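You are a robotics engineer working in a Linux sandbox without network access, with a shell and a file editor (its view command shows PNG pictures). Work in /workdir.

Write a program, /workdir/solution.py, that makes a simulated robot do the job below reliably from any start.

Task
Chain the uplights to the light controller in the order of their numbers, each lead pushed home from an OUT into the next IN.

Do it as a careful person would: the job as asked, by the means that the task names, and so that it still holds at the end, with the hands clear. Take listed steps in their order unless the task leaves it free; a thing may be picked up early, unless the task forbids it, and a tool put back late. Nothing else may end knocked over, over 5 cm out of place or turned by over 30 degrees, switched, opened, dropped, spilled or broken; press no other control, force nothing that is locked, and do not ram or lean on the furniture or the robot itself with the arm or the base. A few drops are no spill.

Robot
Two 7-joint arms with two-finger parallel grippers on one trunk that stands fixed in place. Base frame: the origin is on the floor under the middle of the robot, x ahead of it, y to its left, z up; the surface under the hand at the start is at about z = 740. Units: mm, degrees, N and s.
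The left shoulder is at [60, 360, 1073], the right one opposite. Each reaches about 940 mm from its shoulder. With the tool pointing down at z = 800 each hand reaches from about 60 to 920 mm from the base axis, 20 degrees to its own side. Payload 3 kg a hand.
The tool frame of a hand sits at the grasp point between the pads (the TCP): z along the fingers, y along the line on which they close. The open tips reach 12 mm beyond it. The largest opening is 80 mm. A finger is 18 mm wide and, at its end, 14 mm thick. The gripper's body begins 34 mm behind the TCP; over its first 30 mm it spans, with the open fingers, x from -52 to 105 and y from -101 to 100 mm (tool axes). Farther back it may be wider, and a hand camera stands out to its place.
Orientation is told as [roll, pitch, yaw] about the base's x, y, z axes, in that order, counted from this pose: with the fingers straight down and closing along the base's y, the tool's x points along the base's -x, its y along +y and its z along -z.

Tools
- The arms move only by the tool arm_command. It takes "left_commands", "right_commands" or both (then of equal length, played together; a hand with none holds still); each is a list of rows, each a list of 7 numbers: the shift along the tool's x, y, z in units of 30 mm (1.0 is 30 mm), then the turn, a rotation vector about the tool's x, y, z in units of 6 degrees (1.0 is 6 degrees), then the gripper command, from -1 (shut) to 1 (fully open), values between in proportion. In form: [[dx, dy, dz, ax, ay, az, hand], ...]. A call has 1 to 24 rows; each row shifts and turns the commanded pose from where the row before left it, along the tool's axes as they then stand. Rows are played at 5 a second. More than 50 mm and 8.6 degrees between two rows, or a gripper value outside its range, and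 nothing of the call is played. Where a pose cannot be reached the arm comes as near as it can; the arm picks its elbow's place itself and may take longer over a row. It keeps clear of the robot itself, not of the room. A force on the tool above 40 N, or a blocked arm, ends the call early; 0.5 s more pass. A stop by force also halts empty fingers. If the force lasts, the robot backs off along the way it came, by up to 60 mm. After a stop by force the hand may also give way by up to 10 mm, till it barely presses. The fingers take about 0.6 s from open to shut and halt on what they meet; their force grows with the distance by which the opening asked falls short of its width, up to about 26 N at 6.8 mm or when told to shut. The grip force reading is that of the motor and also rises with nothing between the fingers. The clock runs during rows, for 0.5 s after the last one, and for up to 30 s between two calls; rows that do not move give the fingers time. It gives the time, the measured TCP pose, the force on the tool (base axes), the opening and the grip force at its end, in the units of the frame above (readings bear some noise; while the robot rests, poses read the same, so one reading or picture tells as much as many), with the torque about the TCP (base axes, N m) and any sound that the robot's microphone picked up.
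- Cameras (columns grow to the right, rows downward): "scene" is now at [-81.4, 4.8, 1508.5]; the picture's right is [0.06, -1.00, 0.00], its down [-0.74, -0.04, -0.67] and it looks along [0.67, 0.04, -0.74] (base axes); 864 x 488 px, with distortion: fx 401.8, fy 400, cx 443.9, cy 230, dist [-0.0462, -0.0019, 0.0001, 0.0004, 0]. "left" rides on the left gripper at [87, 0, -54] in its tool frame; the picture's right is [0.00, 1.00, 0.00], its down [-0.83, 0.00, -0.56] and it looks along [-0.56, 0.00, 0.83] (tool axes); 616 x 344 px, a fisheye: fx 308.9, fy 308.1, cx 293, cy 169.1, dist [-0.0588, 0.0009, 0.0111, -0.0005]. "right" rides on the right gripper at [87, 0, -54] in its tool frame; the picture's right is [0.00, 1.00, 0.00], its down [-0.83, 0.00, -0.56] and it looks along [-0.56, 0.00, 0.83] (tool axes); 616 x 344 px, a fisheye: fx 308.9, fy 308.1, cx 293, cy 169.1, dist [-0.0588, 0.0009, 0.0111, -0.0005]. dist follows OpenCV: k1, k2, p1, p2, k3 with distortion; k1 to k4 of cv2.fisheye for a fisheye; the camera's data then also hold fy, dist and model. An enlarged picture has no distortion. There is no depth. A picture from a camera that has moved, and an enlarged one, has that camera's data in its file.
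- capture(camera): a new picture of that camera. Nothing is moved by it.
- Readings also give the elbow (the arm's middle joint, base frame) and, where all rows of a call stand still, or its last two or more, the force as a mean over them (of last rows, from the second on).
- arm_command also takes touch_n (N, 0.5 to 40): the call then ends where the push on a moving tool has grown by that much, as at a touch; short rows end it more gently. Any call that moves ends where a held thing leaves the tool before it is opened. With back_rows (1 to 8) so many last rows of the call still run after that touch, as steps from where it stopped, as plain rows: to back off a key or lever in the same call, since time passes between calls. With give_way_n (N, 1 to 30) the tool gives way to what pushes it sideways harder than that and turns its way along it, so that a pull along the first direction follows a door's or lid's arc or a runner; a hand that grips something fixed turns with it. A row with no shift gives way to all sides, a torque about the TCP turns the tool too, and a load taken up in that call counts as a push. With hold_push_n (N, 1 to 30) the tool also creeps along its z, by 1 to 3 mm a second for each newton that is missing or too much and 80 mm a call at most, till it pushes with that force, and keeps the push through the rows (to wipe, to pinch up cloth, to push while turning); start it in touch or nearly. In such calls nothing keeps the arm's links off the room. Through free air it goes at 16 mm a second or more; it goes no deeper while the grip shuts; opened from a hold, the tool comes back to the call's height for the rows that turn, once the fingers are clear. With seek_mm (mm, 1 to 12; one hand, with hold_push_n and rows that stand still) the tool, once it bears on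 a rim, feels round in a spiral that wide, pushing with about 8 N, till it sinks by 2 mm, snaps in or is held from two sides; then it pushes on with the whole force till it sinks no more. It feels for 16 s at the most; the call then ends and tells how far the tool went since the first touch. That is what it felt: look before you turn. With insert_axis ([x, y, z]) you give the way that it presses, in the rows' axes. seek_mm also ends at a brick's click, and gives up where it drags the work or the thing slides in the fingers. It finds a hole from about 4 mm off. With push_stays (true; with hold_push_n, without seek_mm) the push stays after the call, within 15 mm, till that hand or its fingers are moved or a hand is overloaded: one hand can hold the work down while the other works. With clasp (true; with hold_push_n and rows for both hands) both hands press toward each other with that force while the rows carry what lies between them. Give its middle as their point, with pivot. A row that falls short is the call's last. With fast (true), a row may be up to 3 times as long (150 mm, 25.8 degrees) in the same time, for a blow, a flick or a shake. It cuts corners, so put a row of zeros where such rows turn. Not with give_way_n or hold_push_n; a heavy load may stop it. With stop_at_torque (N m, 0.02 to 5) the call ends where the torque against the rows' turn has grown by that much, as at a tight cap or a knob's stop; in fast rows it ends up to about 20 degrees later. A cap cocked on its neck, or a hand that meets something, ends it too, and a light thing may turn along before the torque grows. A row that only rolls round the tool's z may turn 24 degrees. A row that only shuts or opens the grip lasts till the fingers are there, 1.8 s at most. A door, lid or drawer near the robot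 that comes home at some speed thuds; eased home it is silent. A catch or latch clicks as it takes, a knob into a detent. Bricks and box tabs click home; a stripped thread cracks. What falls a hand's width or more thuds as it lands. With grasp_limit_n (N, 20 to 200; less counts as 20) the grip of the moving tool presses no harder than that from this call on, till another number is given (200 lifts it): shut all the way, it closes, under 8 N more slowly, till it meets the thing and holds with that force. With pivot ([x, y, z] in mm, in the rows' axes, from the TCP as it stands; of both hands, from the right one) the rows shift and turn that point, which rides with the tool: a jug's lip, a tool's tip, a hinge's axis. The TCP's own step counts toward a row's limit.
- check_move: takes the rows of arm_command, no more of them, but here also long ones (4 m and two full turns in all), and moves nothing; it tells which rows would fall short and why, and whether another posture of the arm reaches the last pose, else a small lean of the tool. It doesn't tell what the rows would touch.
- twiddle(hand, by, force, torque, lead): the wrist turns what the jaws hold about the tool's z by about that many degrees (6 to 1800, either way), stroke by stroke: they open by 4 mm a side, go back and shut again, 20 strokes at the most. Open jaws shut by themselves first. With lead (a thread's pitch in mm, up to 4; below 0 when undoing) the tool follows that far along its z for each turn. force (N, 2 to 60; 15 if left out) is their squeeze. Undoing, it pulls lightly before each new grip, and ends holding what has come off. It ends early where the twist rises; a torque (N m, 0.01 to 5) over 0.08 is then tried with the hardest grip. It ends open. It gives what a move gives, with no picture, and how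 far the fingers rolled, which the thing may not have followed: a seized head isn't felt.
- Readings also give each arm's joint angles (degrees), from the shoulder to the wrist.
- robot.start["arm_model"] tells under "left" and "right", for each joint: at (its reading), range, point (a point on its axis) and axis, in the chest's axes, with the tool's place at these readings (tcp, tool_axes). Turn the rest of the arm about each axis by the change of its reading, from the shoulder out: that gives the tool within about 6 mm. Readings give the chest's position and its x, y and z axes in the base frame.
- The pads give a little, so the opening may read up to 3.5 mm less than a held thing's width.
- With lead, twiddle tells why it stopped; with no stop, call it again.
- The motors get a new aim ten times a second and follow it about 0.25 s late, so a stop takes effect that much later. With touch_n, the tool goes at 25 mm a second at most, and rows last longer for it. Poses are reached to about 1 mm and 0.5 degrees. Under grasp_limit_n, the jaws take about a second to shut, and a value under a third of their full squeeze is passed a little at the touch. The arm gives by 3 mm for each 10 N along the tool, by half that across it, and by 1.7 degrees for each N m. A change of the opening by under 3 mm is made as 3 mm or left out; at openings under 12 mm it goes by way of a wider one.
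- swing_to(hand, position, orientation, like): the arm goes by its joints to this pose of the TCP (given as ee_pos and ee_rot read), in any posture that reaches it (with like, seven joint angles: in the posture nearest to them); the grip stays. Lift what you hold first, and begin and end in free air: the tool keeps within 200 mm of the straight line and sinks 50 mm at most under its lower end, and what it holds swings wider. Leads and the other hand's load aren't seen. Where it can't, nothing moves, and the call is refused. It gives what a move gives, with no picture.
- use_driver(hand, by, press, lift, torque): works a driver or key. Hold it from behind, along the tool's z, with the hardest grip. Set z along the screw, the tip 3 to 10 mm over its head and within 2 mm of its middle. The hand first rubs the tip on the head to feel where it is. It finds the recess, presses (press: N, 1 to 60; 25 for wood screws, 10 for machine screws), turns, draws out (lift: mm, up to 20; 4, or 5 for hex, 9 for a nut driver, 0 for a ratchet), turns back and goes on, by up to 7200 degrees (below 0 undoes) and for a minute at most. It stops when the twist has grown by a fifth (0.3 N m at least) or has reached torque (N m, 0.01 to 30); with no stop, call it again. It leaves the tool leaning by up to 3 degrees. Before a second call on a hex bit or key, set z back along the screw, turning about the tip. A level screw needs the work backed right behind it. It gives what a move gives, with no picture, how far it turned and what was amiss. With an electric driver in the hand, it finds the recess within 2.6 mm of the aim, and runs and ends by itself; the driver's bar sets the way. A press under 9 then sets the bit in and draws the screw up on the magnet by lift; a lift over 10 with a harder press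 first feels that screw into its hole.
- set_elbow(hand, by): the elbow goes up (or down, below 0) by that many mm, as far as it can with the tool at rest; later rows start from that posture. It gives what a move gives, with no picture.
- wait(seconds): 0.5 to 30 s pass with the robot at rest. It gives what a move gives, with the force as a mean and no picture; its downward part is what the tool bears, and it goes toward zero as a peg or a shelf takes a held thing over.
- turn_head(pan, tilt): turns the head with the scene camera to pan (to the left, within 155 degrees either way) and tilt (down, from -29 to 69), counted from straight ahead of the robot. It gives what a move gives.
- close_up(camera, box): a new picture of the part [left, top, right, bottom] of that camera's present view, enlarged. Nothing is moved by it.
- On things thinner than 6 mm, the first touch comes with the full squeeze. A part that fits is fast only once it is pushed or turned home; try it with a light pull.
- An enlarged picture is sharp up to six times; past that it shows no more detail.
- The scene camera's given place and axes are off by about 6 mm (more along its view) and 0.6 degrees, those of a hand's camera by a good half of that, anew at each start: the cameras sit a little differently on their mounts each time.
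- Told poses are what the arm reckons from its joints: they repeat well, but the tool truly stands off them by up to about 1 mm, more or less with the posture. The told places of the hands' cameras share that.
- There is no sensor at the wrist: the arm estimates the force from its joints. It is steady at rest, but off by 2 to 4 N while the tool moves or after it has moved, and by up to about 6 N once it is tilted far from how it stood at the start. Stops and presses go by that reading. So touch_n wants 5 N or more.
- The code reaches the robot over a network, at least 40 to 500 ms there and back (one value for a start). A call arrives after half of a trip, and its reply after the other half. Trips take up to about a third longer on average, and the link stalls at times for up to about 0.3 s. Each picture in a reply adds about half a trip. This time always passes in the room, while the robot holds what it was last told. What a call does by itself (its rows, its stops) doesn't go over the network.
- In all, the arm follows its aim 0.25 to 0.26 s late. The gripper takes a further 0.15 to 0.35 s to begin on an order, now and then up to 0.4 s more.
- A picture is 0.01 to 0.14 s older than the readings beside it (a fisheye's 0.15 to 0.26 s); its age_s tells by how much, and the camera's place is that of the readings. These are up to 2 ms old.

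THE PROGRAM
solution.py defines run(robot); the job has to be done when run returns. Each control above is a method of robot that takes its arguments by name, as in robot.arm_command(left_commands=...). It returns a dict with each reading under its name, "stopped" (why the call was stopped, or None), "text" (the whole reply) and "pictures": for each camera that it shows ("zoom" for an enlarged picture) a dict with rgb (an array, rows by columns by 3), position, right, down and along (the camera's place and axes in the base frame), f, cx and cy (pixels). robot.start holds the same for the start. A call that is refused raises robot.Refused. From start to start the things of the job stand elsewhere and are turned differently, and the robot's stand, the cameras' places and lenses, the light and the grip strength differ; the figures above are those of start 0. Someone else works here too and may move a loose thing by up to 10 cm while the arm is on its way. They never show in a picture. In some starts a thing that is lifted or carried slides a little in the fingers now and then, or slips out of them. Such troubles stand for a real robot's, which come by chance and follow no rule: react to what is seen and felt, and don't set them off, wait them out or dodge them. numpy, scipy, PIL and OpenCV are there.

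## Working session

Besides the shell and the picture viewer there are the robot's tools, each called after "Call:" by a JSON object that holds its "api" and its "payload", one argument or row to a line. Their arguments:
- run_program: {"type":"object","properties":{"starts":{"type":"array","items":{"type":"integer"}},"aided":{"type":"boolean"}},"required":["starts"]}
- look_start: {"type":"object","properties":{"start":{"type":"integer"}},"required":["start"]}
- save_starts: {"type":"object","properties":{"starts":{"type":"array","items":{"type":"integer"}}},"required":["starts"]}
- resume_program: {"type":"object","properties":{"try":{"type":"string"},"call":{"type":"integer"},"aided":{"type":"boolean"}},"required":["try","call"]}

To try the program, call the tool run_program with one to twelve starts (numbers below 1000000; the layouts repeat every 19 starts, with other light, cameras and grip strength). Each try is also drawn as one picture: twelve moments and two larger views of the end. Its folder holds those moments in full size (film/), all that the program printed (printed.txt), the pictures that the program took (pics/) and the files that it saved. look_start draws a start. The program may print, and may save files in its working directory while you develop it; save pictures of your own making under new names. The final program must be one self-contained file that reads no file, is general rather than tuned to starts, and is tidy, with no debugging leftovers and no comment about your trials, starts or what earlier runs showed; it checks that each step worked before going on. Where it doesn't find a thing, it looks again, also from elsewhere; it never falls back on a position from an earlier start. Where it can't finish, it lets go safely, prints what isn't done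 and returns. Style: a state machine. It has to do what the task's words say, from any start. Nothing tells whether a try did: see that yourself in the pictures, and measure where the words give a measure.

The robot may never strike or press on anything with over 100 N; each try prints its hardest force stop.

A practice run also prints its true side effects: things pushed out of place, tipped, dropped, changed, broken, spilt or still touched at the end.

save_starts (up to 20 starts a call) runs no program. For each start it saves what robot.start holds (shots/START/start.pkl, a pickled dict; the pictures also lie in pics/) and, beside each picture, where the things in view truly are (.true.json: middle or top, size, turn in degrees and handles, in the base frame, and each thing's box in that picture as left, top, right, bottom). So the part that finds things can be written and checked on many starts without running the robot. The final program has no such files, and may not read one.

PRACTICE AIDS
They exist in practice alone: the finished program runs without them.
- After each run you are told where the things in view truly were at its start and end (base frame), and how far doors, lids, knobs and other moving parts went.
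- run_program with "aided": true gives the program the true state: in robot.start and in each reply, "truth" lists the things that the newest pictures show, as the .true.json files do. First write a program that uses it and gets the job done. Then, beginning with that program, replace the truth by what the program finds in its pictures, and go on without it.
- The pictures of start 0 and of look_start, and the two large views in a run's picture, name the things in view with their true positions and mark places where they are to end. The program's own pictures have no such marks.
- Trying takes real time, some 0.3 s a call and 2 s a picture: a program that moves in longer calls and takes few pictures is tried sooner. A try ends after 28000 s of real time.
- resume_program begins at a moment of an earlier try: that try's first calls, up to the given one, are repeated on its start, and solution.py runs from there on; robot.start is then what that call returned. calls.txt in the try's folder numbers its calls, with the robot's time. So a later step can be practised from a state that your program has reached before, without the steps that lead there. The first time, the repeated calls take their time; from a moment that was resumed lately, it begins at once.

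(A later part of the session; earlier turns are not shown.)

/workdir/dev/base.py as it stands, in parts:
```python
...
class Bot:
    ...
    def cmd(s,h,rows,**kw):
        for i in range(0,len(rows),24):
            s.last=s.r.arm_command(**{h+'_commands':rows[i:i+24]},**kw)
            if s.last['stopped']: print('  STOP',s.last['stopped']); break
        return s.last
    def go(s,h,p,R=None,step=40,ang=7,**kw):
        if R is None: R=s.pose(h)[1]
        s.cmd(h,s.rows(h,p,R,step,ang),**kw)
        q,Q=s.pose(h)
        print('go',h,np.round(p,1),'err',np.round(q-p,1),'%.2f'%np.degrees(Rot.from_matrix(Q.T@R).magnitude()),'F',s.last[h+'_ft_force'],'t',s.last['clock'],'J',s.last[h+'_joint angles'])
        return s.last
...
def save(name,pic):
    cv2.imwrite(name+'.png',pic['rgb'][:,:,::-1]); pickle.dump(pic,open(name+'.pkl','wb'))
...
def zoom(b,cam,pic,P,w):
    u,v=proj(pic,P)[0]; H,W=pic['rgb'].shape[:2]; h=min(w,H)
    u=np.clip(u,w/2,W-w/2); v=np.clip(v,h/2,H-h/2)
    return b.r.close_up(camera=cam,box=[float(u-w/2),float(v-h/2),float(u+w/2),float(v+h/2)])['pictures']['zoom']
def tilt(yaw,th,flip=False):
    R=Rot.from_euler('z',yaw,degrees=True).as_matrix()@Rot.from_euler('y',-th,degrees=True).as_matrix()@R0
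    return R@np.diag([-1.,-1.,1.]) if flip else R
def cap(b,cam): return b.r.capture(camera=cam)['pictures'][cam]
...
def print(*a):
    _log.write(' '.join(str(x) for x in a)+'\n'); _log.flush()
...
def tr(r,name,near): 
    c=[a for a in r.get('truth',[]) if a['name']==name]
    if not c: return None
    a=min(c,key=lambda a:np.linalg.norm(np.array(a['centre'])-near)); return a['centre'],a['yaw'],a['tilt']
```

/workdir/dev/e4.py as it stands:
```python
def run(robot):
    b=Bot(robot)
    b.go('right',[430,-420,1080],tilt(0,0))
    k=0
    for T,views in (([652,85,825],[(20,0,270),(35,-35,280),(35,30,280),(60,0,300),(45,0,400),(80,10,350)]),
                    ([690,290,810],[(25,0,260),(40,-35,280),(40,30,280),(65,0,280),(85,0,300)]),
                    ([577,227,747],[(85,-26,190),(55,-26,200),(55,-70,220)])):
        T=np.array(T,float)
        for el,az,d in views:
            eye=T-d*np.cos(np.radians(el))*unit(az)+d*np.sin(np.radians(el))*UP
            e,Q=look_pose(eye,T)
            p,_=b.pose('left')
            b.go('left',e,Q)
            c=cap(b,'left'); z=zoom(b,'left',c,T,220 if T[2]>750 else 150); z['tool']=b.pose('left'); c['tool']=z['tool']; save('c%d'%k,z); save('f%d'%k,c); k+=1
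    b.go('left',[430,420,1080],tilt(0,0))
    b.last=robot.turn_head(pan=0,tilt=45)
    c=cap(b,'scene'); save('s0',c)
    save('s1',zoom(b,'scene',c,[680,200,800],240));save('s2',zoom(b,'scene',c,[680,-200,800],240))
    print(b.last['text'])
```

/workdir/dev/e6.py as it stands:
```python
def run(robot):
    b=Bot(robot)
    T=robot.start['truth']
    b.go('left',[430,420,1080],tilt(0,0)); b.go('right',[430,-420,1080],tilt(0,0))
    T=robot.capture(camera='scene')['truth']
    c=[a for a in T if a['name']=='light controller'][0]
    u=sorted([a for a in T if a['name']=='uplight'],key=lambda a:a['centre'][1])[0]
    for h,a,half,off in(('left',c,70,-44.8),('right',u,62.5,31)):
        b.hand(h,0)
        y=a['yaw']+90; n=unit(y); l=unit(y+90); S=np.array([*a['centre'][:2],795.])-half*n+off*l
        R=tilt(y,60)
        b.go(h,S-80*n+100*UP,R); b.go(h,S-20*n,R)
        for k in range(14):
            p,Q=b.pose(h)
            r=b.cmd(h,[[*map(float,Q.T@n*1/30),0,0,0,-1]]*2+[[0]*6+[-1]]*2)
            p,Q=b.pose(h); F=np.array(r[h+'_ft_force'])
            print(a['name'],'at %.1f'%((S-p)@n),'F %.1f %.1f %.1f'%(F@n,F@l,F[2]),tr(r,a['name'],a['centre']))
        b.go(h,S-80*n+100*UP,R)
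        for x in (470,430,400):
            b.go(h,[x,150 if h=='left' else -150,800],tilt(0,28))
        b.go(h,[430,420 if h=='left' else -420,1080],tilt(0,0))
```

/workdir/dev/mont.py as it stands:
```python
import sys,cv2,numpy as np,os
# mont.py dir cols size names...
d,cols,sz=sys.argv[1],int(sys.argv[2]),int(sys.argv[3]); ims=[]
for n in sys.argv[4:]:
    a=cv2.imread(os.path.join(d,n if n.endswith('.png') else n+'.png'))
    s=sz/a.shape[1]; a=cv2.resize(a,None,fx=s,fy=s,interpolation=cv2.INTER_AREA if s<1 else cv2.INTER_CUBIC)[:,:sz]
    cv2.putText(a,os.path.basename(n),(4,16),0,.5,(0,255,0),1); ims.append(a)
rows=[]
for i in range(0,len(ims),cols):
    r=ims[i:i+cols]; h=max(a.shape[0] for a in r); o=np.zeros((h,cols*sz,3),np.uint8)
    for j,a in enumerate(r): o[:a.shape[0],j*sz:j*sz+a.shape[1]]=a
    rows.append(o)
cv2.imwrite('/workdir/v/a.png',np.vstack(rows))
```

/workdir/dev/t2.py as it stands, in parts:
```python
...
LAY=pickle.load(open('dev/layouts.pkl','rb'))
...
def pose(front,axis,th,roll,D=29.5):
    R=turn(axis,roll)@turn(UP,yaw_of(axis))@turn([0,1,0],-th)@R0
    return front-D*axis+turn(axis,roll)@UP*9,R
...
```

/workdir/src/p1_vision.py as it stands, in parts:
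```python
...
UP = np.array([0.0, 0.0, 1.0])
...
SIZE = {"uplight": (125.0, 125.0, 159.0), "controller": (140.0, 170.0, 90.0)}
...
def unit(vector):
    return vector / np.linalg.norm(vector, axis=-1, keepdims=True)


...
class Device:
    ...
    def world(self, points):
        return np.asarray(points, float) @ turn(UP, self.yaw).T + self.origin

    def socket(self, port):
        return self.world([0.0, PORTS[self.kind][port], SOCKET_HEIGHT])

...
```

Call:
{"api": "run_program", "payload": {
  "starts": [1,5],
  "aided": true
}}

```text
start 1: the program crashed; ended at 4 s after 3 calls; force stops 0; side effects: none; picture: runs/011_start1/film.png
truly, at the start (base frame, mm): red lead middle [599.0, 282.0, 743.0]; red plug middle [753.0, 338.0, 747.0], turned -110.0 degrees; red plug middle [682.0, 140.0, 747.0], turned -110.0 degrees; blue lead middle [495.0, -200.0, 743.0]; blue plug middle [622.0, -95.0, 747.0], turned -90.0 degrees; blue plug middle [622.0, -305.0, 747.0], turned -90.0 degrees; yellow lead middle [410.0, -218.0, 738.0]; yellow plug middle [560.0, -153.0, 748.0], turned -106.0 degrees; yellow plug middle [501.0, -352.0, 747.0], turned -105.0 degrees; light controller middle [807.0, 195.0, 785.0], turned -89.0 degrees; uplight middle [803.0, 9.0, 819.0], turned -82.0 degrees; uplight middle [800.0, -341.0, 819.0], turned -93.0 degrees; uplight middle [787.0, -160.0, 819.0], turned -110.0 degrees
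truly, at the end (base frame, mm): red lead middle [599.0, 282.0, 743.0]; red plug middle [753.0, 338.0, 747.0], turned -110.0 degrees; red plug middle [682.0, 140.0, 747.0], turned -110.0 degrees; blue lead middle [495.0, -200.0, 743.0]; blue plug middle [622.0, -95.0, 747.0], turned -90.0 degrees; blue plug middle [622.0, -305.0, 747.0], turned -90.0 degrees; yellow lead middle [410.0, -218.0, 738.0]; yellow plug middle [560.0, -153.0, 748.0], turned -106.0 degrees; yellow plug middle [501.0, -352.0, 747.0], turned -105.0 degrees
Traceback (most recent call last):
  File "solution.py", line 76, in run
    c=[a for a in T if a['name']=='light controller'][0]
      ~~~~~~~~~~~~~~~~~~~~~~~~~~~~~~~~~~~~~~~~~~~~~~~^^^
IndexError: list index out of range

start 5: the program crashed; ended at 4 s after 3 calls; force stops 0; side effects: none; picture: runs/011_start5/film.png
truly, at the start (base frame, mm): red lead middle [454.0, 202.0, 743.0]; red plug middle [510.0, 356.0, 747.0], turned -60.0 degrees; red plug middle [615.0, 175.0, 747.0], turned -60.0 degrees; blue lead middle [451.0, -60.0, 743.0]; blue plug middle [548.0, 79.0, 747.0], turned -68.0 degrees; blue plug middle [594.0, -112.0, 747.0], turned -68.0 degrees; yellow lead middle [493.0, -252.0, 743.0]; yellow plug middle [642.0, -185.0, 747.0], turned -104.0 degrees; yellow plug middle [589.0, -386.0, 747.0], turned -106.0 degrees; uplight middle [749.0, -299.0, 819.0], turned -89.0 degrees; uplight middle [770.0, 35.0, 819.0], turned -88.0 degrees; light controller middle [801.0, 236.0, 785.0], turned -86.0 degrees
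truly, at the end (base frame, mm): red lead middle [454.0, 202.0, 743.0]; red plug middle [510.0, 356.0, 747.0], turned -60.0 degrees; red plug middle [615.0, 175.0, 747.0], turned -60.0 degrees; blue lead middle [451.0, -60.0, 743.0]; blue plug middle [548.0, 79.0, 747.0], turned -68.0 degrees; blue plug middle [594.0, -112.0, 747.0], turned -68.0 degrees; yellow lead middle [493.0, -252.0, 743.0]; yellow plug middle [642.0, -185.0, 747.0], turned -104.0 degrees; yellow plug middle [589.0, -386.0, 747.0], turned -106.0 degrees; uplight middle [749.0, -299.0, 819.0], turned -89.0 degrees
Traceback (most recent call last):
  File "solution.py", line 76, in run
    c=[a for a in T if a['name']=='light controller'][0]
      ~~~~~~~~~~~~~~~~~~~~~~~~~~~~~~~~~~~~~~~~~~~~~~~^^^
IndexError: list index out of range
```

```bash
cd /workdir && ls runs/011_start1/pics runs/011_start5/pics; cat runs/011_start1/log.txt; python dev/mont.py runs 1 864 011_start1/pics/$(ls runs/011_start1/pics | grep scene.png | tail -1) 011_start5/pics/$(ls runs/011_start5/pics | grep scene.png | tail -1); grep -n "head\|go(" dev/e4.py
```

```text
runs/011_start1/pics:
000_left.json
000_left.png
000_right.json
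000_right.png
000_scene.json
000_scene.png
003_scene.json
003_scene.png

runs/011_start5/pics:
000_left.json
000_left.png
000_right.json
000_right.png
000_scene.json
000_scene.png
003_scene.json
003_scene.png
go left [ 430  420 1080] err [-0.5  0.4 -0.6] 0.22 F [-1.4, -0.2, -0.6] t 2.4 J [-0.2, -31.7, -8.4, 148.1, -4.7, 63.3, -5.3]
go right [ 430 -420 1080] err [-0.6  0.3 -0.8] 0.14 F [0.5, 0.1, -0.6] t 4.0 J [-4.1, -31.5, -4.8, 148.2, -2.6, 63.2, -7.0]
3:    b.go('right',[430,-420,1080],tilt(0,0))
13:            b.go('left',e,Q)
15:    b.go('left',[430,420,1080],tilt(0,0))
16:    b.last=robot.turn_head(pan=0,tilt=45)
```

View /workdir/v/a.png

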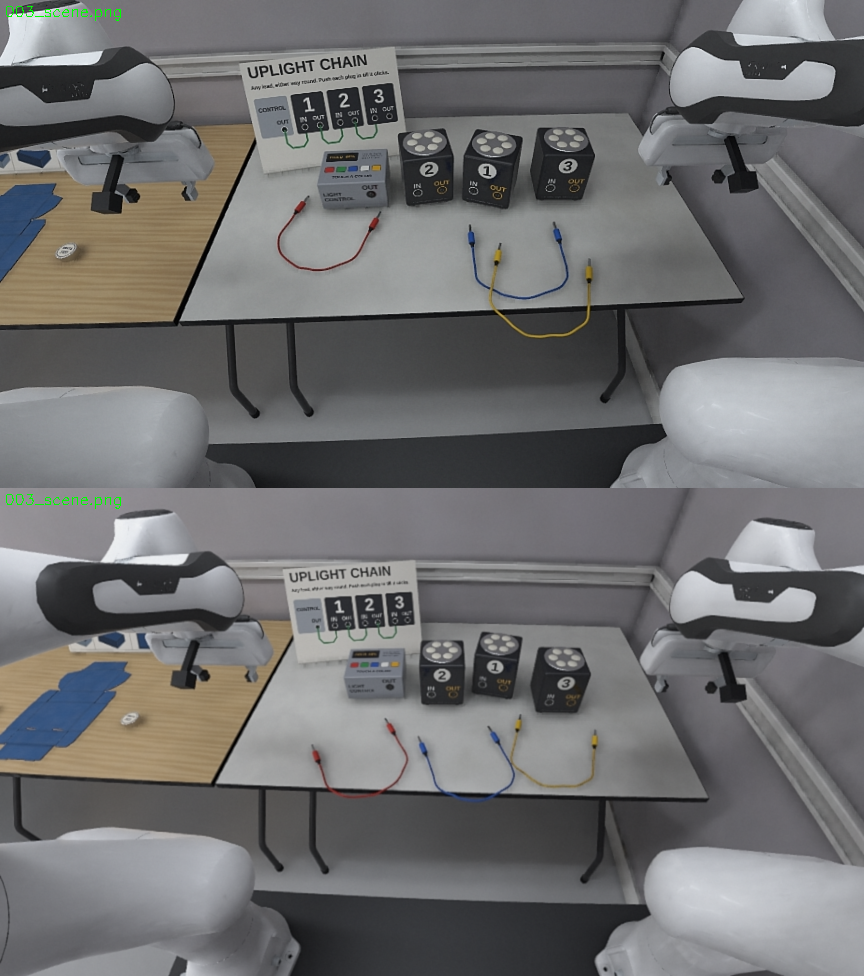

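```bash
cd /workdir && sed -i "/T=robot.capture/d" dev/e6.py && cat dev/base.py dev/e6.py > solution.py
```

```text
(no output)
```

Call:
{"api": "run_program", "payload": {
  "starts": [1,5],
  "aided": true
}}

```text
start 1: the program ran to its end; ended at 75 s after 46 calls; force stops 2, the hardest at 40 N; side effects: none; picture: runs/012_start1/film.png
truly, at the start (base frame, mm): red lead middle [599.0, 282.0, 743.0]; red plug middle [753.0, 338.0, 747.0], turned -110.0 degrees; red plug middle [682.0, 140.0, 747.0], turned -110.0 degrees; blue lead middle [495.0, -200.0, 743.0]; blue plug middle [622.0, -95.0, 747.0], turned -90.0 degrees; blue plug middle [622.0, -305.0, 747.0], turned -90.0 degrees; yellow lead middle [410.0, -218.0, 738.0]; yellow plug middle [560.0, -153.0, 748.0], turned -106.0 degrees; yellow plug middle [501.0, -352.0, 747.0], turned -105.0 degrees; light controller middle [807.0, 195.0, 785.0], turned -89.0 degrees; uplight middle [803.0, 9.0, 819.0], turned -82.0 degrees; uplight middle [800.0, -341.0, 819.0], turned -93.0 degrees; uplight middle [787.0, -160.0, 819.0], turned -110.0 degrees
truly, at the end (base frame, mm): red lead middle [600.0, 283.0, 743.0]; red plug middle [753.0, 338.0, 747.0], turned -110.0 degrees; red plug middle [688.0, 145.0, 748.0], turned -109.0 degrees; blue lead middle [503.0, -200.0, 743.0]; blue plug middle [622.0, -95.0, 748.0], turned -90.0 degrees; blue plug middle [638.0, -303.0, 747.0], turned -91.0 degrees; yellow lead middle [410.0, -218.0, 738.0]; yellow plug middle [560.0, -154.0, 748.0], turned -106.0 degrees; yellow plug middle [501.0, -352.0, 747.0], turned -105.0 degrees; light controller middle [821.0, 194.0, 785.0], turned -84.0 degrees; uplight middle [803.0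, 9.0, 819.0], turned -82.0 degrees

start 5: the program ran to its end; ended at 69 s after 46 calls; force stops 1, the hardest at 40 N; side effects: none; picture: runs/012_start5/film.png
truly, at the start (base frame, mm): red lead middle [454.0, 202.0, 743.0]; red plug middle [510.0, 356.0, 747.0], turned -60.0 degrees; red plug middle [615.0, 175.0, 747.0], turned -60.0 degrees; blue lead middle [451.0, -60.0, 743.0]; blue plug middle [548.0, 79.0, 747.0], turned -68.0 degrees; blue plug middle [594.0, -112.0, 747.0], turned -68.0 degrees; yellow lead middle [493.0, -252.0, 743.0]; yellow plug middle [642.0, -185.0, 747.0], turned -104.0 degrees; yellow plug middle [589.0, -386.0, 747.0], turned -106.0 degrees; uplight middle [749.0, -299.0, 819.0], turned -89.0 degrees; uplight middle [770.0, 35.0, 819.0], turned -88.0 degrees; light controller middle [801.0, 236.0, 785.0], turned -86.0 degrees
truly, at the end (base frame, mm): red lead middle [455.0, 203.0, 743.0]; red plug middle [510.0, 356.0, 748.0], turned -60.0 degrees; red plug middle [619.0, 177.0, 747.0], turned -60.0 degrees; blue lead middle [451.0, -60.0, 743.0]; blue plug middle [548.0, 79.0, 747.0], turned -68.0 degrees; blue plug middle [594.0, -112.0, 747.0], turned -68.0 degrees; yellow lead middle [493.0, -252.0, 743.0]; yellow plug middle [642.0, -185.0, 747.0], turned -104.0 degrees; yellow plug middle [589.0, -386.0, 747.0], turned -106.0 degrees; uplight middle [770.0, 35.0, 819.0], turned -88.0 degrees; light controller middle [805.0, 235.0, 785.0], turned -84.0 degrees; uplight middle [757.0, -297.0, 819.0], turned -94.0 degrees
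```

```bash
cd /workdir && cut -c1-170 runs/012_start1/log.txt; grep -v "^go" runs/012_start5/log.txt | cut -c1-70
```

```text
go left [ 430  420 1080] err [-0.5  0.4 -0.6] 0.22 F [-1.4, -0.2, -0.6] t 2.4 J [-0.2, -31.7, -8.4, 148.1, -4.7, 63.3, -5.3]
go right [ 430 -420 1080] err [-0.6  0.3 -0.8] 0.14 F [0.5, 0.1, -0.6] t 4.0 J [-4.1, -31.5, -4.8, 148.2, -2.6, 63.2, -7.0]
hand left 0 0.0 17.3
go left [657.8 147.6 895. ] err [-0.2 -0.5 -0.4] 0.32 F [-2.5, -0.9, -1.9] t 9.7 J [-43.5, 50.4, 67.0, 127.5, -142.1, 55.3, 118.4]
  STOP stopped in row 3 (left hand): the force on the tool passed its limit at 40 N (the readings are from after the stop); the commanded pose is now the measured one
go left [717.8 148.6 795. ] err [-1.1  2.   4.9] 0.44 F [-2.2, -1.9, -2.1] t 11.2 J [-37.2, 69.8, 59.6, 112.4, -154.4, 56.5, 113.8]
light controller at 19.0 F -2.7 -1.8 -2.1 ([807.0, 195.0, 785.0], -89.0, 0)
light controller at 17.3 F -2.8 -1.6 -2.9 ([807.0, 195.0, 785.0], -89.0, 0)
light controller at 15.4 F -1.9 -1.9 -2.3 ([807.0, 195.0, 785.0], -89.0, 0)
light controller at 15.1 F -5.7 -1.8 -1.6 ([807.0, 195.0, 785.0], -89.0, 0)
light controller at 15.3 F -10.5 -1.8 -1.9 ([807.0, 195.0, 785.0], -89.0, 0)
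light controller at 12.8 F -11.1 -1.5 -2.0 ([809.0, 195.0, 785.0], -88.0, 0)
light controller at 11.2 F -12.0 -2.8 -2.1 ([810.0, 194.0, 785.0], -88.0, 0)
light controller at 9.5 F -12.5 -3.1 -2.2 ([811.0, 194.0, 785.0], -87.0, 0)
light controller at 6.7 F -12.6 -3.0 -1.4 ([813.0, 194.0, 785.0], -86.0, 0)
light controller at 5.0 F -12.7 -4.5 -1.1 ([815.0, 194.0, 785.0], -85.0, 0)
light controller at 3.7 F -14.5 -4.4 -2.0 ([816.0, 194.0, 785.0], -85.0, 0)
light controller at 1.4 F -13.3 -4.6 -2.0 ([818.0, 194.0, 785.0], -84.0, 0)
light controller at 0.0 F -16.4 -3.7 -0.3 ([819.0, 194.0, 785.0], -84.0, 0)
light controller at -1.8 F -16.1 -4.0 -1.1 ([821.0, 194.0, 785.0], -84.0, 0)
go left [657.8 147.6 895. ] err [ 5.6  3.8 -0.8] 0.44 F [-2.5, -1.0, -2.0] t 33.3 J [-48.6, 61.3, 72.0, 128.0, -146.2, 61.2, 110.6]
go left [470 150 800] err [-0.4  1.4  0.5] 0.54 F [-1.9, -0.3, -1.2] t 35.1 J [-55.1, 60.9, 71.8, 146.9, -120.5, 58.7, 104.0]
go left [430 150 800] err [ 0.3 -0.1  0.4] 0.20 F [-2.1, 0.2, -1.3] t 36.0 J [-56.5, 60.3, 73.3, 152.6, -121.8, 61.3, 108.6]
go left [400 150 800] err [-0.5 -0.3 -0.1] 0.23 F [-2.3, -0.9, -1.1] t 36.9 J [-57.2, 59.3, 74.1, 156.7, -122.7, 62.6, 112.2]
go left [ 430  420 1080] err [ -23.8 -209.8 -217.5] 22.00 F [-1.5, -0.6, -2.1] t 38.5 J [-80.2, 43.5, 90.1, 161.3, -102.1, 44.6, 95.2]
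hand right 0 0.0 14.9
go right [ 659.3 -302.6  895. ] err [-0.2 -0.5 -0.8] 0.32 F [1.0, -1.8, -1.4] t 44.8 J [-90.1, -80.0, 105.6, 129.5, 155.5, 34.5, -78.7]
  STOP stopped in row 3 (right hand): the force on the tool passed its limit at 40 N (the readings are from after the stop); the commanded pose is now the measured one
go right [ 719.2 -305.7  795. ] err [-10.    0.5  17.7] 1.25 F [0.1, -1.6, 2.9] t 46.1 J [-99.9, -90.5, 111.5, 114.5, 161.5, 31.3, -76.6]
uplight at 28.4 F 0.1 0.6 1.9 ([800.0, -341.0, 819.0], -93.0, 0)
uplight at 26.5 F -0.5 -1.8 -0.2 ([800.0, -341.0, 819.0], -93.0, 0)
uplight at 24.0 F 0.5 -1.7 1.4 ([800.0, -341.0, 819.0], -93.0, 0)
uplight at 22.6 F 0.0 -0.2 0.2 ([800.0, -341.0, 819.0], -93.0, 0)
uplight at 19.7 F 1.8 -0.5 0.9 ([800.0, -341.0, 819.0], -93.0, 0)
uplight at 18.1 F 0.5 -0.6 0.6 ([800.0, -341.0, 819.0], -93.0, 0)
uplight at 16.4 F -0.6 -0.5 2.3 ([800.0, -341.0, 819.0], -93.0, 0)
uplight at 15.2 F -2.3 -0.2 0.7 ([800.0, -341.0, 819.0], -93.0, 0)
uplight at 15.1 F -11.0 0.4 -0.1 ([800.0, -341.0, 819.0], -93.0, 0)
uplight at 13.7 F -12.9 0.4 0.8 ([801.0, -341.0, 819.0], -94.0, 0)
uplight at 12.4 F -12.3 1.3 1.8 ([802.0, -340.0, 819.0], -95.0, 0)
uplight at 10.4 F -14.1 3.0 1.0 ([803.0, -340.0, 819.0], -96.0, 0)
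uplight at 9.1 F -16.0 3.7 1.4 ([805.0, -340.0, 819.0], -96.0, 0)
uplight at 7.3 F -17.0 1.6 0.9 ([807.0, -341.0, 819.0], -96.0, 0)
go right [ 659.3 -302.6  895. ] err [ 5.4 -2.6 -1.2] 0.86 F [0.7, -0.2, -1.2] t 67.1 J [-92.1, -76.8, 106.3, 128.4, 157.4, 33.5, -83.3]
go right [ 470 -150  800] err [-0.5  0.2  0.2] 0.22 F [1.0, 0.6, -0.8] t 69.4 J [-82.1, -42.9, 129.8, 138.3, 118.3, 8.3, -56.8]
go right [ 430 -150  800] err [-0.5 -0.7 -0.5] 0.27 F [0.2, 0.5, -1.3] t 70.3 J [-74.8, -42.0, 127.9, 142.7, 126.0, 8.0, -60.4]
go right [ 400 -150  800] err [0.8 0.2 0.2] 0.10 F [1.3, -0.5, -1.3] t 71.1 J [-69.2, -41.0, 126.8, 145.8, 129.3, 7.3, -60.2]
go right [ 430 -420 1080] err [ 1.5 -0.3 -0.9] 0.36 F [0.6, 0.1, -0.1] t 75.1 J [-53.2, -39.9, 38.9, 146.4, 25.8, 69.0, -31.3]
hand left 0 0.0 22.5
  STOP stopped in row 3 (left hand): the force on the tool passed its 
light controller at 28.6 F 1.2 -2.5 3.3 ([801.0, 236.0, 785.0], -86.0,
light controller at 26.6 F -0.2 -0.2 2.9 ([801.0, 236.0, 785.0], -86.0
light controller at 24.0 F 0.1 -0.9 1.9 ([801.0, 236.0, 785.0], -86.0,
light controller at 21.8 F 1.6 0.1 3.7 ([801.0, 236.0, 785.0], -86.0, 
light controller at 20.2 F 0.8 -2.3 3.8 ([801.0, 236.0, 785.0], -86.0,
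light controller at 17.9 F 2.0 -0.9 3.1 ([801.0, 236.0, 785.0], -86.0,
light controller at 16.3 F 2.3 -1.8 4.0 ([801.0, 236.0, 785.0], -86.0,
light controller at 15.3 F 0.1 -1.1 4.5 ([801.0, 236.0, 785.0], -86.0,
light controller at 15.3 F -5.7 -1.6 3.7 ([801.0, 236.0, 785.0], -86.0
light controller at 14.1 F -7.7 -1.5 4.0 ([802.0, 236.0, 785.0], -86.0
light controller at 12.9 F -11.2 -1.2 3.8 ([803.0, 235.0, 785.0], -85.
light controller at 12.3 F -14.7 -0.3 3.2 ([803.0, 235.0, 785.0], -85.
light controller at 11.4 F -17.4 -1.0 5.0 ([804.0, 235.0, 785.0], -85.
light controller at 10.8 F -19.7 1.4 6.5 ([805.0, 235.0, 785.0], -84.0
hand right 0 0.0 20.3
uplight at 27.7 F 0.1 1.1 1.3 ([749.0, -299.0, 819.0], -89.0, 0)
uplight at 25.2 F -0.4 1.6 0.8 ([749.0, -299.0, 819.0], -89.0, 0)
uplight at 23.2 F -0.6 1.9 0.5 ([749.0, -299.0, 819.0], -89.0, 0)
uplight at 21.1 F -0.7 2.1 0.7 ([749.0, -299.0, 819.0], -89.0, 0)
uplight at 19.6 F -0.9 1.2 1.0 ([749.0, -299.0, 819.0], -89.0, 0)
uplight at 17.7 F -0.7 1.1 1.2 ([749.0, -299.0, 819.0], -89.0, 0)
uplight at 15.6 F -1.7 1.4 1.3 ([749.0, -299.0, 819.0], -89.0, 0)
uplight at 15.6 F -10.2 1.4 1.3 ([749.0, -299.0, 819.0], -89.0, 0)
uplight at 14.3 F -11.9 2.0 1.3 ([749.0, -298.0, 819.0], -90.0, 0)
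uplight at 13.3 F -12.8 3.0 1.6 ([750.0, -298.0, 819.0], -91.0, 0)
uplight at 10.9 F -11.8 3.1 1.5 ([752.0, -297.0, 819.0], -92.0, 0)
uplight at 9.1 F -14.4 5.1 0.9 ([754.0, -296.0, 819.0], -93.0, 0)
uplight at 7.8 F -16.2 7.1 3.3 ([755.0, -297.0, 819.0], -93.0, 0)
uplight at 6.0 F -17.0 7.2 3.7 ([757.0, -297.0, 819.0], -94.0, 0)
```

```bash
cd /workdir
for r in 006 007; do echo == $r; cat runs/${r}_start0/log.txt runs/${r}_start0/printed.txt 2>/dev/null | grep -v "^go" | cut -c1-150 | head -50; done; python - <<'EOF'
import pickle
s=pickle.load(open('/workdir/shots/0/start.pkl','rb'))
print(s['arm_model']['left']); print([k for k in s if k!='pictures'])
EOF
```

```text
== 006
60 at 59.7 0.1 798.6 F 2.2 [ 2.2 -0.5  2.1] ([613.0, -99.0, 790.0], -96.0, 90) ([718.0, -78.0, 819.0], -96.0, 0) [] {'left_mean force', 'right_mean fo
58 at 57.9 0.2 798.5 F 1.2 [ 1.1 -0.6  1.2] ([615.0, -99.0, 790.0], -96.0, 90) ([718.0, -78.0, 819.0], -96.0, 0) [] {'left_mean force', 'right_mean fo
56 at 55.7 -0.4 798.2 F 0.1 [ 0.  -1.   1.2] ([617.0, -100.0, 790.0], -96.0, 90) ([718.0, -78.0, 819.0], -96.0, 0) [] {'left_mean force', 'right_mean 
54 at 53.8 0.4 798.6 F 1.2 [ 1.1 -0.6  2.4] ([619.0, -99.0, 790.0], -96.0, 90) ([718.0, -78.0, 819.0], -96.0, 0) [] {'left_mean force', 'right_mean fo
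52 at 52.0 0.3 798.8 F 1.6 [1.8 1.8 0.6] ([621.0, -99.0, 790.0], -96.0, 90) ([718.0, -78.0, 819.0], -96.0, 0) [] {'left_mean force', 'right_mean force
50 at 50.2 0.3 798.7 F 1.2 [1.2 0.3 1.7] ([623.0, -100.0, 790.0], -96.0, 90) ([718.0, -78.0, 819.0], -96.0, 0) [] {'left_mean force', 'right_mean forc
48 at 48.4 0.3 798.8 F 1.8 [2.1 2.5 1.5] ([625.0, -100.0, 790.0], -96.0, 90) ([718.0, -78.0, 819.0], -96.0, 0) [] {'left_mean force', 'right_mean forc
46 at 47.3 0.6 798.6 F -0.4 [-0.3  1.4  2.6] ([626.0, -100.0, 790.0], -96.0, 90) ([718.0, -78.0, 819.0], -96.0, 0) [] {'left_mean force', 'right_mean 
44 at 45.8 0.3 798.8 F -4.6 [-4.5  1.   3. ] ([627.0, -100.0, 790.0], -96.0, 90) ([718.0, -78.0, 819.0], -96.0, 0) [] {'left_mean force', 'right_mean 
42 at 43.3 0.5 798.6 F -1.7 [-1.5  2.2  3.2] ([630.0, -100.0, 790.0], -96.0, 90) ([718.0, -78.0, 819.0], -96.0, 0) [] {'left_mean force', 'right_mean 
40 at 41.4 0.6 798.8 F -1.0 [-0.9  0.7  4.8] ([632.0, -100.0, 790.0], -96.0, 90) ([718.0, -78.0, 819.0], -96.0, 0) [] {'left_mean force', 'right_mean 
38 at 39.7 0.4 798.3 F -4.3 [-4.3  0.1  5.7] ([633.0, -100.0, 790.0], -96.0, 90) ([718.0, -78.0, 819.0], -96.0, 0) [] {'left_mean force', 'right_mean 
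clock: 34.9
left_ee_pos: [593.1, 61.8, 889.1]
left_ee_rot: [0.6, -37.0, -90.2]
left_ft_force: [-0.7, -2.4, 1.5]
left_mean force: [-0.7, -2.46, 1.55]
left_ft_torque: [-0.01, -0.13, -0.04]
left_opening: 79.7
left_finger_force: 0.0
left_joint angles: [29.2, 22.9, -5.1, 119.6, 64.5, 39.2, -117.8]
left_elbow: [237.2, 269.0, 1332.0]
right_ee_pos: [613.2, -97.8, 798.3]
right_ee_rot: [0.2, -30.1, -6.0]
right_ft_force: [-4.3, 0.1, 5.7]
right_mean force: [-4.36, 0.17, 5.74]
right_ft_torque: [0.12, 0.14, 0.47]
right_opening: 13.7
right_finger_force: 25.6
right_joint angles: [59.4, 40.2, -34.0, 126.4, -17.5, -4.9, 60.3]
right_elbow: [229.9, -162.9, 1270.0]
right joints allow a turn about the tool's z of: [130.0, -310.0]
chest position: [-0.2, 0.1, 1073.0]
chest axes: [[1.0, 0.0, 0.0002], [0.0, 1.0, 0.0], [-0.0002, 0.0, 1.0]]
head pan, tilt: [3.3, 48.0]
36 at 39.0 0.4 798.7 F -6.1 [-6.1  0.1  4.7] ([634.0, -100.0, 790.0], -96.0, 90) ([718.0, -78.0, 819.0], -96.0, 0) [] {'left_mean force', 'right_mean 
34 at 38.1 0.6 798.7 F -9.6 [-9.7 -0.3  2.1] ([635.0, -101.0, 790.0], -96.0, 90) ([718.0, -78.0, 819.0], -96.0, 0) [] {'left_mean force', 'right_mean 
32 at 37.6 0.5 798.7 F -12.6 [-12.6   1.1   1.3] ([635.0, -101.0, 790.0], -96.0, 90) ([718.0, -78.0, 819.0], -96.0, 0) [] {'left_mean force', 'right_m
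30 at 34.2 0.4 798.4 F -10.1 [-10.1   1.    3.3] ([638.0, -101.0, 790.0], -96.0, 91) ([718.0, -78.0, 819.0], -96.0, 0) [] {'left_mean force', 'right_m
hand right 34 33.7 0.0
[]
([638.0, -101.0, 790.0], -96.0, 91) []
== 007
29 at 34.3 0.4 798.6 F -10.0 [-9.9  1.   3.3] ([638.0, -101.0, 790.0], -96.0, 91) ([718.0, -78.0, 819.0], -96.0, 0) [] set()
28 at 31.9 0.8 798.3 F -9.9 [-9.9  0.5  2.4] ([641.0, -101.0, 790.0], -96.0, 91) ([718.0, -78.0, 819.0], -96.0, 0) [] set()
27 at 31.9 0.8 798.3 F -10.0 [-10.    0.5   2.5] ([641.0, -101.0, 790.0], -96.0, 91) ([718.0, -78.0, 819.0], -96.0, 0) [] set()
26 at 30.1 0.5 798.4 F -7.6 [-7.5  0.9  3.1] ([642.0, -101.0, 790.0], -96.0, 91) ([718.0, -78.0, 819.0], -96.0, 0) [] set()
25 at 28.8 0.6 798.4 F -9.9 [-9.8  1.   3.2] ([644.0, -102.0, 790.0], -96.0, 91) ([718.0, -78.0, 819.0], -96.0, 0) [] set()
24 at 27.3 0.5 798.4 F -6.8 [-6.7  1.4  4.5] ([645.0, -102.0, 790.0], -96.0, 91) ([718.0, -78.0, 819.0], -95.0, 0) ['heard: snap'] {'heard'}
23 at 27.0 0.6 798.5 F -8.7 [-8.8 -0.1  5.9] ([646.0, -102.0, 790.0], -96.0, 91) ([718.0, -78.0, 819.0], -95.0, 0) [] set()
22 at 27.0 0.5 798.5 F -11.9 [-11.9   0.7   6.2] ([646.0, -102.0, 790.0], -96.0, 91) ([718.0, -78.0, 819.0], -95.0, 0) [] set()
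21 at 27.0 0.5 798.5 F -14.9 [-14.9   0.4   6.8] ([646.0, -102.0, 790.0], -96.0, 91) ([718.0, -78.0, 819.0], -95.0, 0) [] set()
20 at 26.9 0.5 798.5 F -17.5 [-17.6  -0.2   7.4] ([646.0, -102.0, 790.0], -96.0, 91) ([718.0, -78.0, 819.0], -95.0, 0) [] set()
19 at 26.9 0.5 798.6 F -20.3 [-20.5  -0.7   8.1] ([646.0, -102.0, 790.0], -96.0, 91) ([718.0, -78.0, 819.0], -95.0, 0) [] set()
18 at 26.0 0.5 798.5 F -19.6 [-19.5   1.6   6.6] ([646.0, -102.0, 790.0], -96.0, 91) ([718.0, -78.0, 819.0], -95.0, 0) [] set()
17 at 25.4 0.3 798.4 F -21.9 [-21.9   1.3   5.5] ([646.0, -102.0, 790.0], -96.0, 91) ([718.0, -78.0, 819.0], -95.0, 0) [] set()
16 at 24.5 -0.1 798.2 F -21.8 [-22.   -0.6   6.4] ([647.0, -102.0, 790.0], -96.0, 91) ([719.0, -78.0, 819.0], -95.0, 0) [] set()
hand right 34 33.7 0.0
[]
([647.0, -102.0, 790.0], -96.0, 91) []
{'at': [10.38, -7.83, 6.84, 114.52, 0.98, 73.26, 16.92], 'range': [[-164.0, 164.0], [-99.0, 99.0], [-164.0, 164.0], [6.0, 174.0], [-164.0, 164.0], [-33.0, 179.0], [-209.0, 119.0]], 'point': [[60.0, 360.0, 0.0], [60.0, 360.0, 0.0], [17.6, 367.8, 313.1], [95.7, 343.5, 324.2], [469.9, 228.5, 292.6], [469.9, 228.5, 292.6], [554.1, 202.9, 185.6]], 'axis': [[0.0, 0.0, -1.0], [0.1802, 0.9836, 0.0], [0.1341, -0.0246, -0.9907], [0.2949, 0.9554, 0.0162], [-0.9164, 0.278, 0.288], [0.2903, 0.9569, -0.0002], [0.0, 0.0002, 1.0]], 'slides': [False, False, False, False, False, False, False], 'tcp': [554.1, 202.9, 85.6], 'tool_axes': [[-1.0, -0.0008, 0.0], [-0.0008, 1.0, -0.0002], [0.0, -0.0002, -1.0]]}
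['stopped', 'text', 'clock', 'left_ee_pos', 'left_ee_rot', 'left_ft_force', 'left_ft_torque', 'left_opening', 'left_finger_force', 'left_joint angles', 'left_elbow', 'right_ee_pos', 'right_ee_rot', 'right_ft_force', 'right_ft_torque', 'right_opening', 'right_finger_force', 'right_joint angles', 'right_elbow', 'chest position', 'chest axes', 'head pan, tilt', 'arm_model']
```

```bash
cd /workdir && cat > dev/t4.py <<'EOF'
__name__='x'
exec(open('dev/t2.py').read())
SH={'L':np.array([60,360,1073.]),'R':np.array([60,-360,1073.])}
def reach(h,p,z):
    A=p-207*z-SH[h]; a=A@z; return 717-np.hypot(a,np.linalg.norm(A-a*z)-88)
for i,(T,P) in LAY.items():
    if len(T)<4: continue
    D=[Device(*t) for t in T]; line=''
    for k,port in((0,'OUT'),(1,'IN'),(1,'OUT'),(2,'IN'),(2,'OUT'),(3,'IN')):
        d=D[k]; dep,wid,hei=SIZE[d.kind]; ins={}; hold={}
        for h in 'LR':
            ins[h]=[max(reach(h,*(lambda p,R:(p,R[:,2]))(*pose(d.socket(port),d.inward,th,r))) for r in rs) for th,rs in((28,[0]),(35,[-30,0,30]))]
            best=-999
            for x in(15,dep-15):
              for y in(-wid/2+15,wid/2-15):
                c=d.world([x,y,hei]); u=unit((c-SH[h])*[1,1,0])
                for ph in(0,15,30,45,55):
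                    z=-UP*np.cos(np.radians(ph))+u*np.sin(np.radians(ph)); best=max(best,reach(h,c-12*z,z))
            hold[h]=best
        a=[min(ins['L'][j],hold['R']) for j in (0,1)]; b=[min(ins['R'][j],hold['L']) for j in(0,1)]
        line+=' | L%4d R%4d'%(a[0],b[0])+('(%4d)'%max(a[1],b[1]) if max(a[0],b[0])<10 else '      ')
    print('%2d'%i,line,' C',D[0].origin[:2].round(),'3',D[3].origin[:2].round())
EOF
python dev/t4.py
```

```text
 0  | L  71 R  22       | L 202 R 134       | L 202 R 168       | L 172 R 205       | L 138 R 205       | L  61 R 133        C [662. 290.] 3 [ 629. -243.]
 1  | L  72 R  39       | L 135 R 117       | L  95 R 140       | L  78 R  99       | L  59 R  99       | L -69 R -15( -15)  C [737. 194.] 3 [ 738. -338.]
 2  | L  20 R  -7       | L 143 R  70       | L 124 R 106       | L  63 R  95       | L  31 R  95       | L  25 R  82        C [774. 227.] 3 [ 665. -272.]
 3  | L  18 R  -9       | L 138 R  46       | L 123 R  89       | L  67 R  99       | L  35 R  99       | L -21 R   9(   9)  C [779. 225.] 3 [ 749. -271.]
 4  | L 100 R  59       | L 132 R 110       | L  97 R 138       | L  87 R 120       | L  55 R 120       | L -96 R -47( -47)  C [716. 183.] 3 [ 788. -330.]
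 5  | L  53 R  21       | L 182 R 117       | L 149 R 151       | L  85 R 111       | L  58 R 111       | L -12 R  49        C [731. 231.] 3 [ 687. -300.]
 6  | L -38 R -81( -38) | L 109 R  11       | L 109 R  56       | L 176 R 121       | L 138 R 149       | L  52 R  68        C [733. 372.] 3 [ 774. -118.]
 7  | L  69 R  27       | L 196 R 131       | L 196 R 164       | L 177 R 207       | L 139 R 216       | L -19 R  42        C [666. 283.] 3 [ 768. -223.]
 8  | L -53 R -88( -50) | L  68 R -17       | L  68 R  23       | L 122 R  84       | L 100 R 123       | L  14 R  37        C [763. 359.] 3 [ 778. -181.]
 9  | L  66 R  15       | L 194 R 108       | L 194 R 149       | L 170 R 173       | L 138 R 201       | L  76 R 133        C [670. 291.] 3 [ 642. -221.]
10  | L  23 R -24       | L 135 R  45       | L 135 R  87       | L 110 R 118       | L  84 R 136       | L  15 R  66        C [716. 306.] 3 [ 740. -212.]
11  | L   3 R -38(   3) | L 100 R  36       | L 100 R  68       | L  87 R  85       | L  70 R 106       | L -53 R -19( -19)  C [762. 282.] 3 [ 825. -229.]
12  | L  21 R  -8       | L 124 R  49       | L 124 R  86       | L  72 R 103       | L  41 R 103       | L -39 R  14        C [752. 254.] 3 [ 795. -230.]
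14  | L  24 R -19       | L 117 R  29       | L 117 R  71       | L 187 R 125       | L 153 R 157       | L 116 R 141        C [660. 352.] 3 [ 676. -143.]
15  | L  19 R -31       | L  94 R   7       | L  94 R  48       | L  93 R 134       | L  55 R 134       | L -55 R -38( -38)  C [756. 272.] 3 [ 828. -232.]
16  | L  83 R  53       | L 160 R 106       | L 129 R 133       | L  93 R 137       | L  52 R 137       | L -31 R  21        C [701. 216.] 3 [ 727. -295.]
17  | L  12 R -18       | L 122 R  33       | L 113 R  75       | L  59 R  93       | L  26 R  93       | L -26 R  24        C [764. 255.] 3 [ 737. -279.]
18  | L  35 R -31       | L 142 R  74       | L 142 R 108       | L 202 R 143       | L 180 R 189       | L  81 R 113        C [657. 355.] 3 [ 686. -183.]
```

```bash
cd /workdir && python dev/m3.py 2>&1 | tail -3 | cut -c1-600; sed -n 1,40p runs/007_start0/solution.py >/dev/null; sed -n '/^def run/,$p' runs/006_start0/solution.py
```

```text
[-0.45 -1.57  1.97  0.11  0.25  0.08]
{'ux': 651.52, 'uy': 84.87, 'uyaw': 6.72, 'sp': 30.84, 'sz': 49.56, 'ro': 12.08, 'ri': 9.96, 'lz': 120.28, 'lr': 22.51, 'ly': -0.11, 'ledx': 62.16, 'ledz': 159.28, 'ledR': 30.8, 'ledr': 12.36, 'cx': 662.84, 'cy': 289.78, 'cyaw': -0.05, 'csy': -44.64, 'csz': 49.89, 'csr': 11.92, 'bx': 55.79, 'bs': 29.59, 'bhx': 11.26, 'bhy': 11.91, 'tz': 89.54, 'dx': 107.34, 'dy': 32.17, 'dhx': 18.09, 'dhy': 40.69}
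[[0.16, 0.56, 0.43], [-0.83, 0.22, -0.27], [-0.61, 0.06, -0.15], [0.47, -0.65, 0.22], [0.03, -0.05, 0.19], [0.01, -0.29, -0.9], [0.03, -0.14, 0.02], [-0.0, -0.04, -0.32], [-0.09, 0.18, -0.31], [0.49, 0.71, 0.19], [-0.11, -0.19, 0.27]]
def run(robot):
    b=Bot(robot); b.grip['right']=-1
    n=unit(-6); S=np.array([718,-78,790])-62.5*n-31*unit(84)
    R=tilt(-6,30)
    b.go('right',S-62*n+8.8*UP,R,step=15)
    keys=set(b.last)
    for d in np.arange(60,28,-2):
        p,Q=b.pose('right')
        r=b.cmd('right',[[*(Q.T@n*2/30),0,0,0,-1]]+[[0,0,0,0,0,0,-1]]*2)
        p,Q=b.pose('right'); F=np.array(r['right_ft_force'])
        print(d,'at %.1f %.1f %.1f'%((S-p)@n,(p-S)@unit(84),p[2]),'F %.1f'%(F@n),F,tr(r,'blue plug',S),tr(r,'uplight',S+62*n),extra(r),set(r)-keys)
        if d in(38,): print(r['text'])
        if F@n<-19: break
    b.hand('right',34); print(extra(b.last))
    p,Q=b.pose('right')
    r=b.go('right',p-15*n+80*UP,R,step=15); print(tr(r,'blue plug',S),extra(r))
    c=cap(b,'left'); save('b1',zoom(b,'left',c,S-20*n,120))
    c=cap(b,'right'); save('b2',zoom(b,'right',c,S-20*n,120))
    b.last=robot.wait(seconds=10); c=cap(b,'left'); save('b3',zoom(b,'left',c,S-20*n,120))
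```

```bash
cd /workdir && cat > dev/e7.py <<'EOF'
def run(robot):
    b=Bot(robot); b.grip['right']=-1; h='right'
    b.go('left',[520,330,1000]); b.go('left',[430,520,1080],tilt(0,0))
    n=unit(0); l=unit(90); S=np.array([662.5,245.1,790])
    R=tilt(0,30)
    def st(tag,r):
        p,Q=b.pose(h); F=np.array(r['right_ft_force'])
        print(tag,'at %.1f lat %.1f z %.1f'%((S-p)@n,(p-S)@l,p[2]),'F %.1f %.1f %.1f'%(F@n,F@l,F[2]),r['right_ee_rot'],tr(r,'blue plug',S),tr(r,'light controller',S+62*n),r.get('heard'),(r['stopped'] or '')[:14])
    b.go(h,[520,100,810],R,step=25); b.go(h,S-90*n+8.6*UP,R,step=25)
    for _ in range(2): b.go(h,S-62*n+8.6*UP,R,step=10)
    c=cap(b,'right'); save('b0',zoom(b,'right',c,S-15*n,130))
    st('start',b.last)
    for d in range(22):
        p,Q=b.pose(h)
        r=b.cmd(h,[[*map(float,Q.T@n*2/30),0,0,0,-1]]+[[0,0,0,0,0,0,-1]]*2)
        st(d,r)
        if r.get('heard'): break
    c=cap(b,'right'); save('b1',zoom(b,'right',c,S-15*n,130))
    c=cap(b,'scene'); save('b2',zoom(b,'scene',c,S-15*n,150))
EOF
cat dev/base.py dev/e7.py > solution.py
```

```text
(no output)
```

Call:
{"api": "resume_program", "payload": {
  "try": "004_start0",
  "call": 20,
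  "aided": true
}}

```text
start 0: the program ran to its end; ended at 59 s after 34 calls; force stops 0; side effects: up blue lead b is still touched; picture: runs/013_start0/film.png
truly, at the start (base frame, mm): red lead middle [510.0, 377.0, 743.0]; red plug middle [670.0, 415.0, 747.0], turned -116.0 degrees; red plug middle [577.0, 227.0, 747.0], turned -116.0 degrees; blue lead middle [432.0, -5.0, 743.0]; blue plug middle [507.0, 141.0, 747.0], turned -67.0 degrees; blue plug middle [589.0, -52.0, 747.0], turned -67.0 degrees; yellow lead middle [487.0, -342.0, 743.0]; yellow plug middle [567.0, -198.0, 747.0], turned -69.0 degrees; yellow plug middle [644.0, -393.0, 747.0], turned -69.0 degrees; uplight middle [691.0, -236.0, 819.0], turned -84.0 degrees; uplight middle [713.0, 92.0, 819.0], turned -83.0 degrees; uplight middle [718.0, -78.0, 819.0], turned -96.0 degrees; light controller middle [732.0, 290.0, 785.0], turned -90.0 degrees
truly, at the end (base frame, mm): red lead middle [510.0, 377.0, 743.0]; red plug middle [670.0, 415.0, 747.0], turned -116.0 degrees; red plug middle [577.0, 227.0, 747.0], turned -116.0 degrees; blue lead middle [487.0, 235.0, 756.0]; blue plug middle [503.0, 171.0, 748.0], turned -168.0 degrees; blue plug middle [658.0, 246.0, 789.0], turned -89.0 degrees; yellow lead middle [487.0, -342.0, 743.0]; yellow plug middle [567.0, -198.0, 747.0], turned -69.0 degrees; yellow plug middle [644.0, -393.0, 747.0], turned -69.0 degrees; light controller middle [745.0, 293.0, 785.0], turned -88.0 degrees; uplight middle [713.0, 92.0, 819.0], turned -83.0 degrees; wiring chart middle [923.0, 302.0, 873.0], turned -92.0 degrees; uplight middle [718.0, -78.0, 819.0], turned -96.0 degrees
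```

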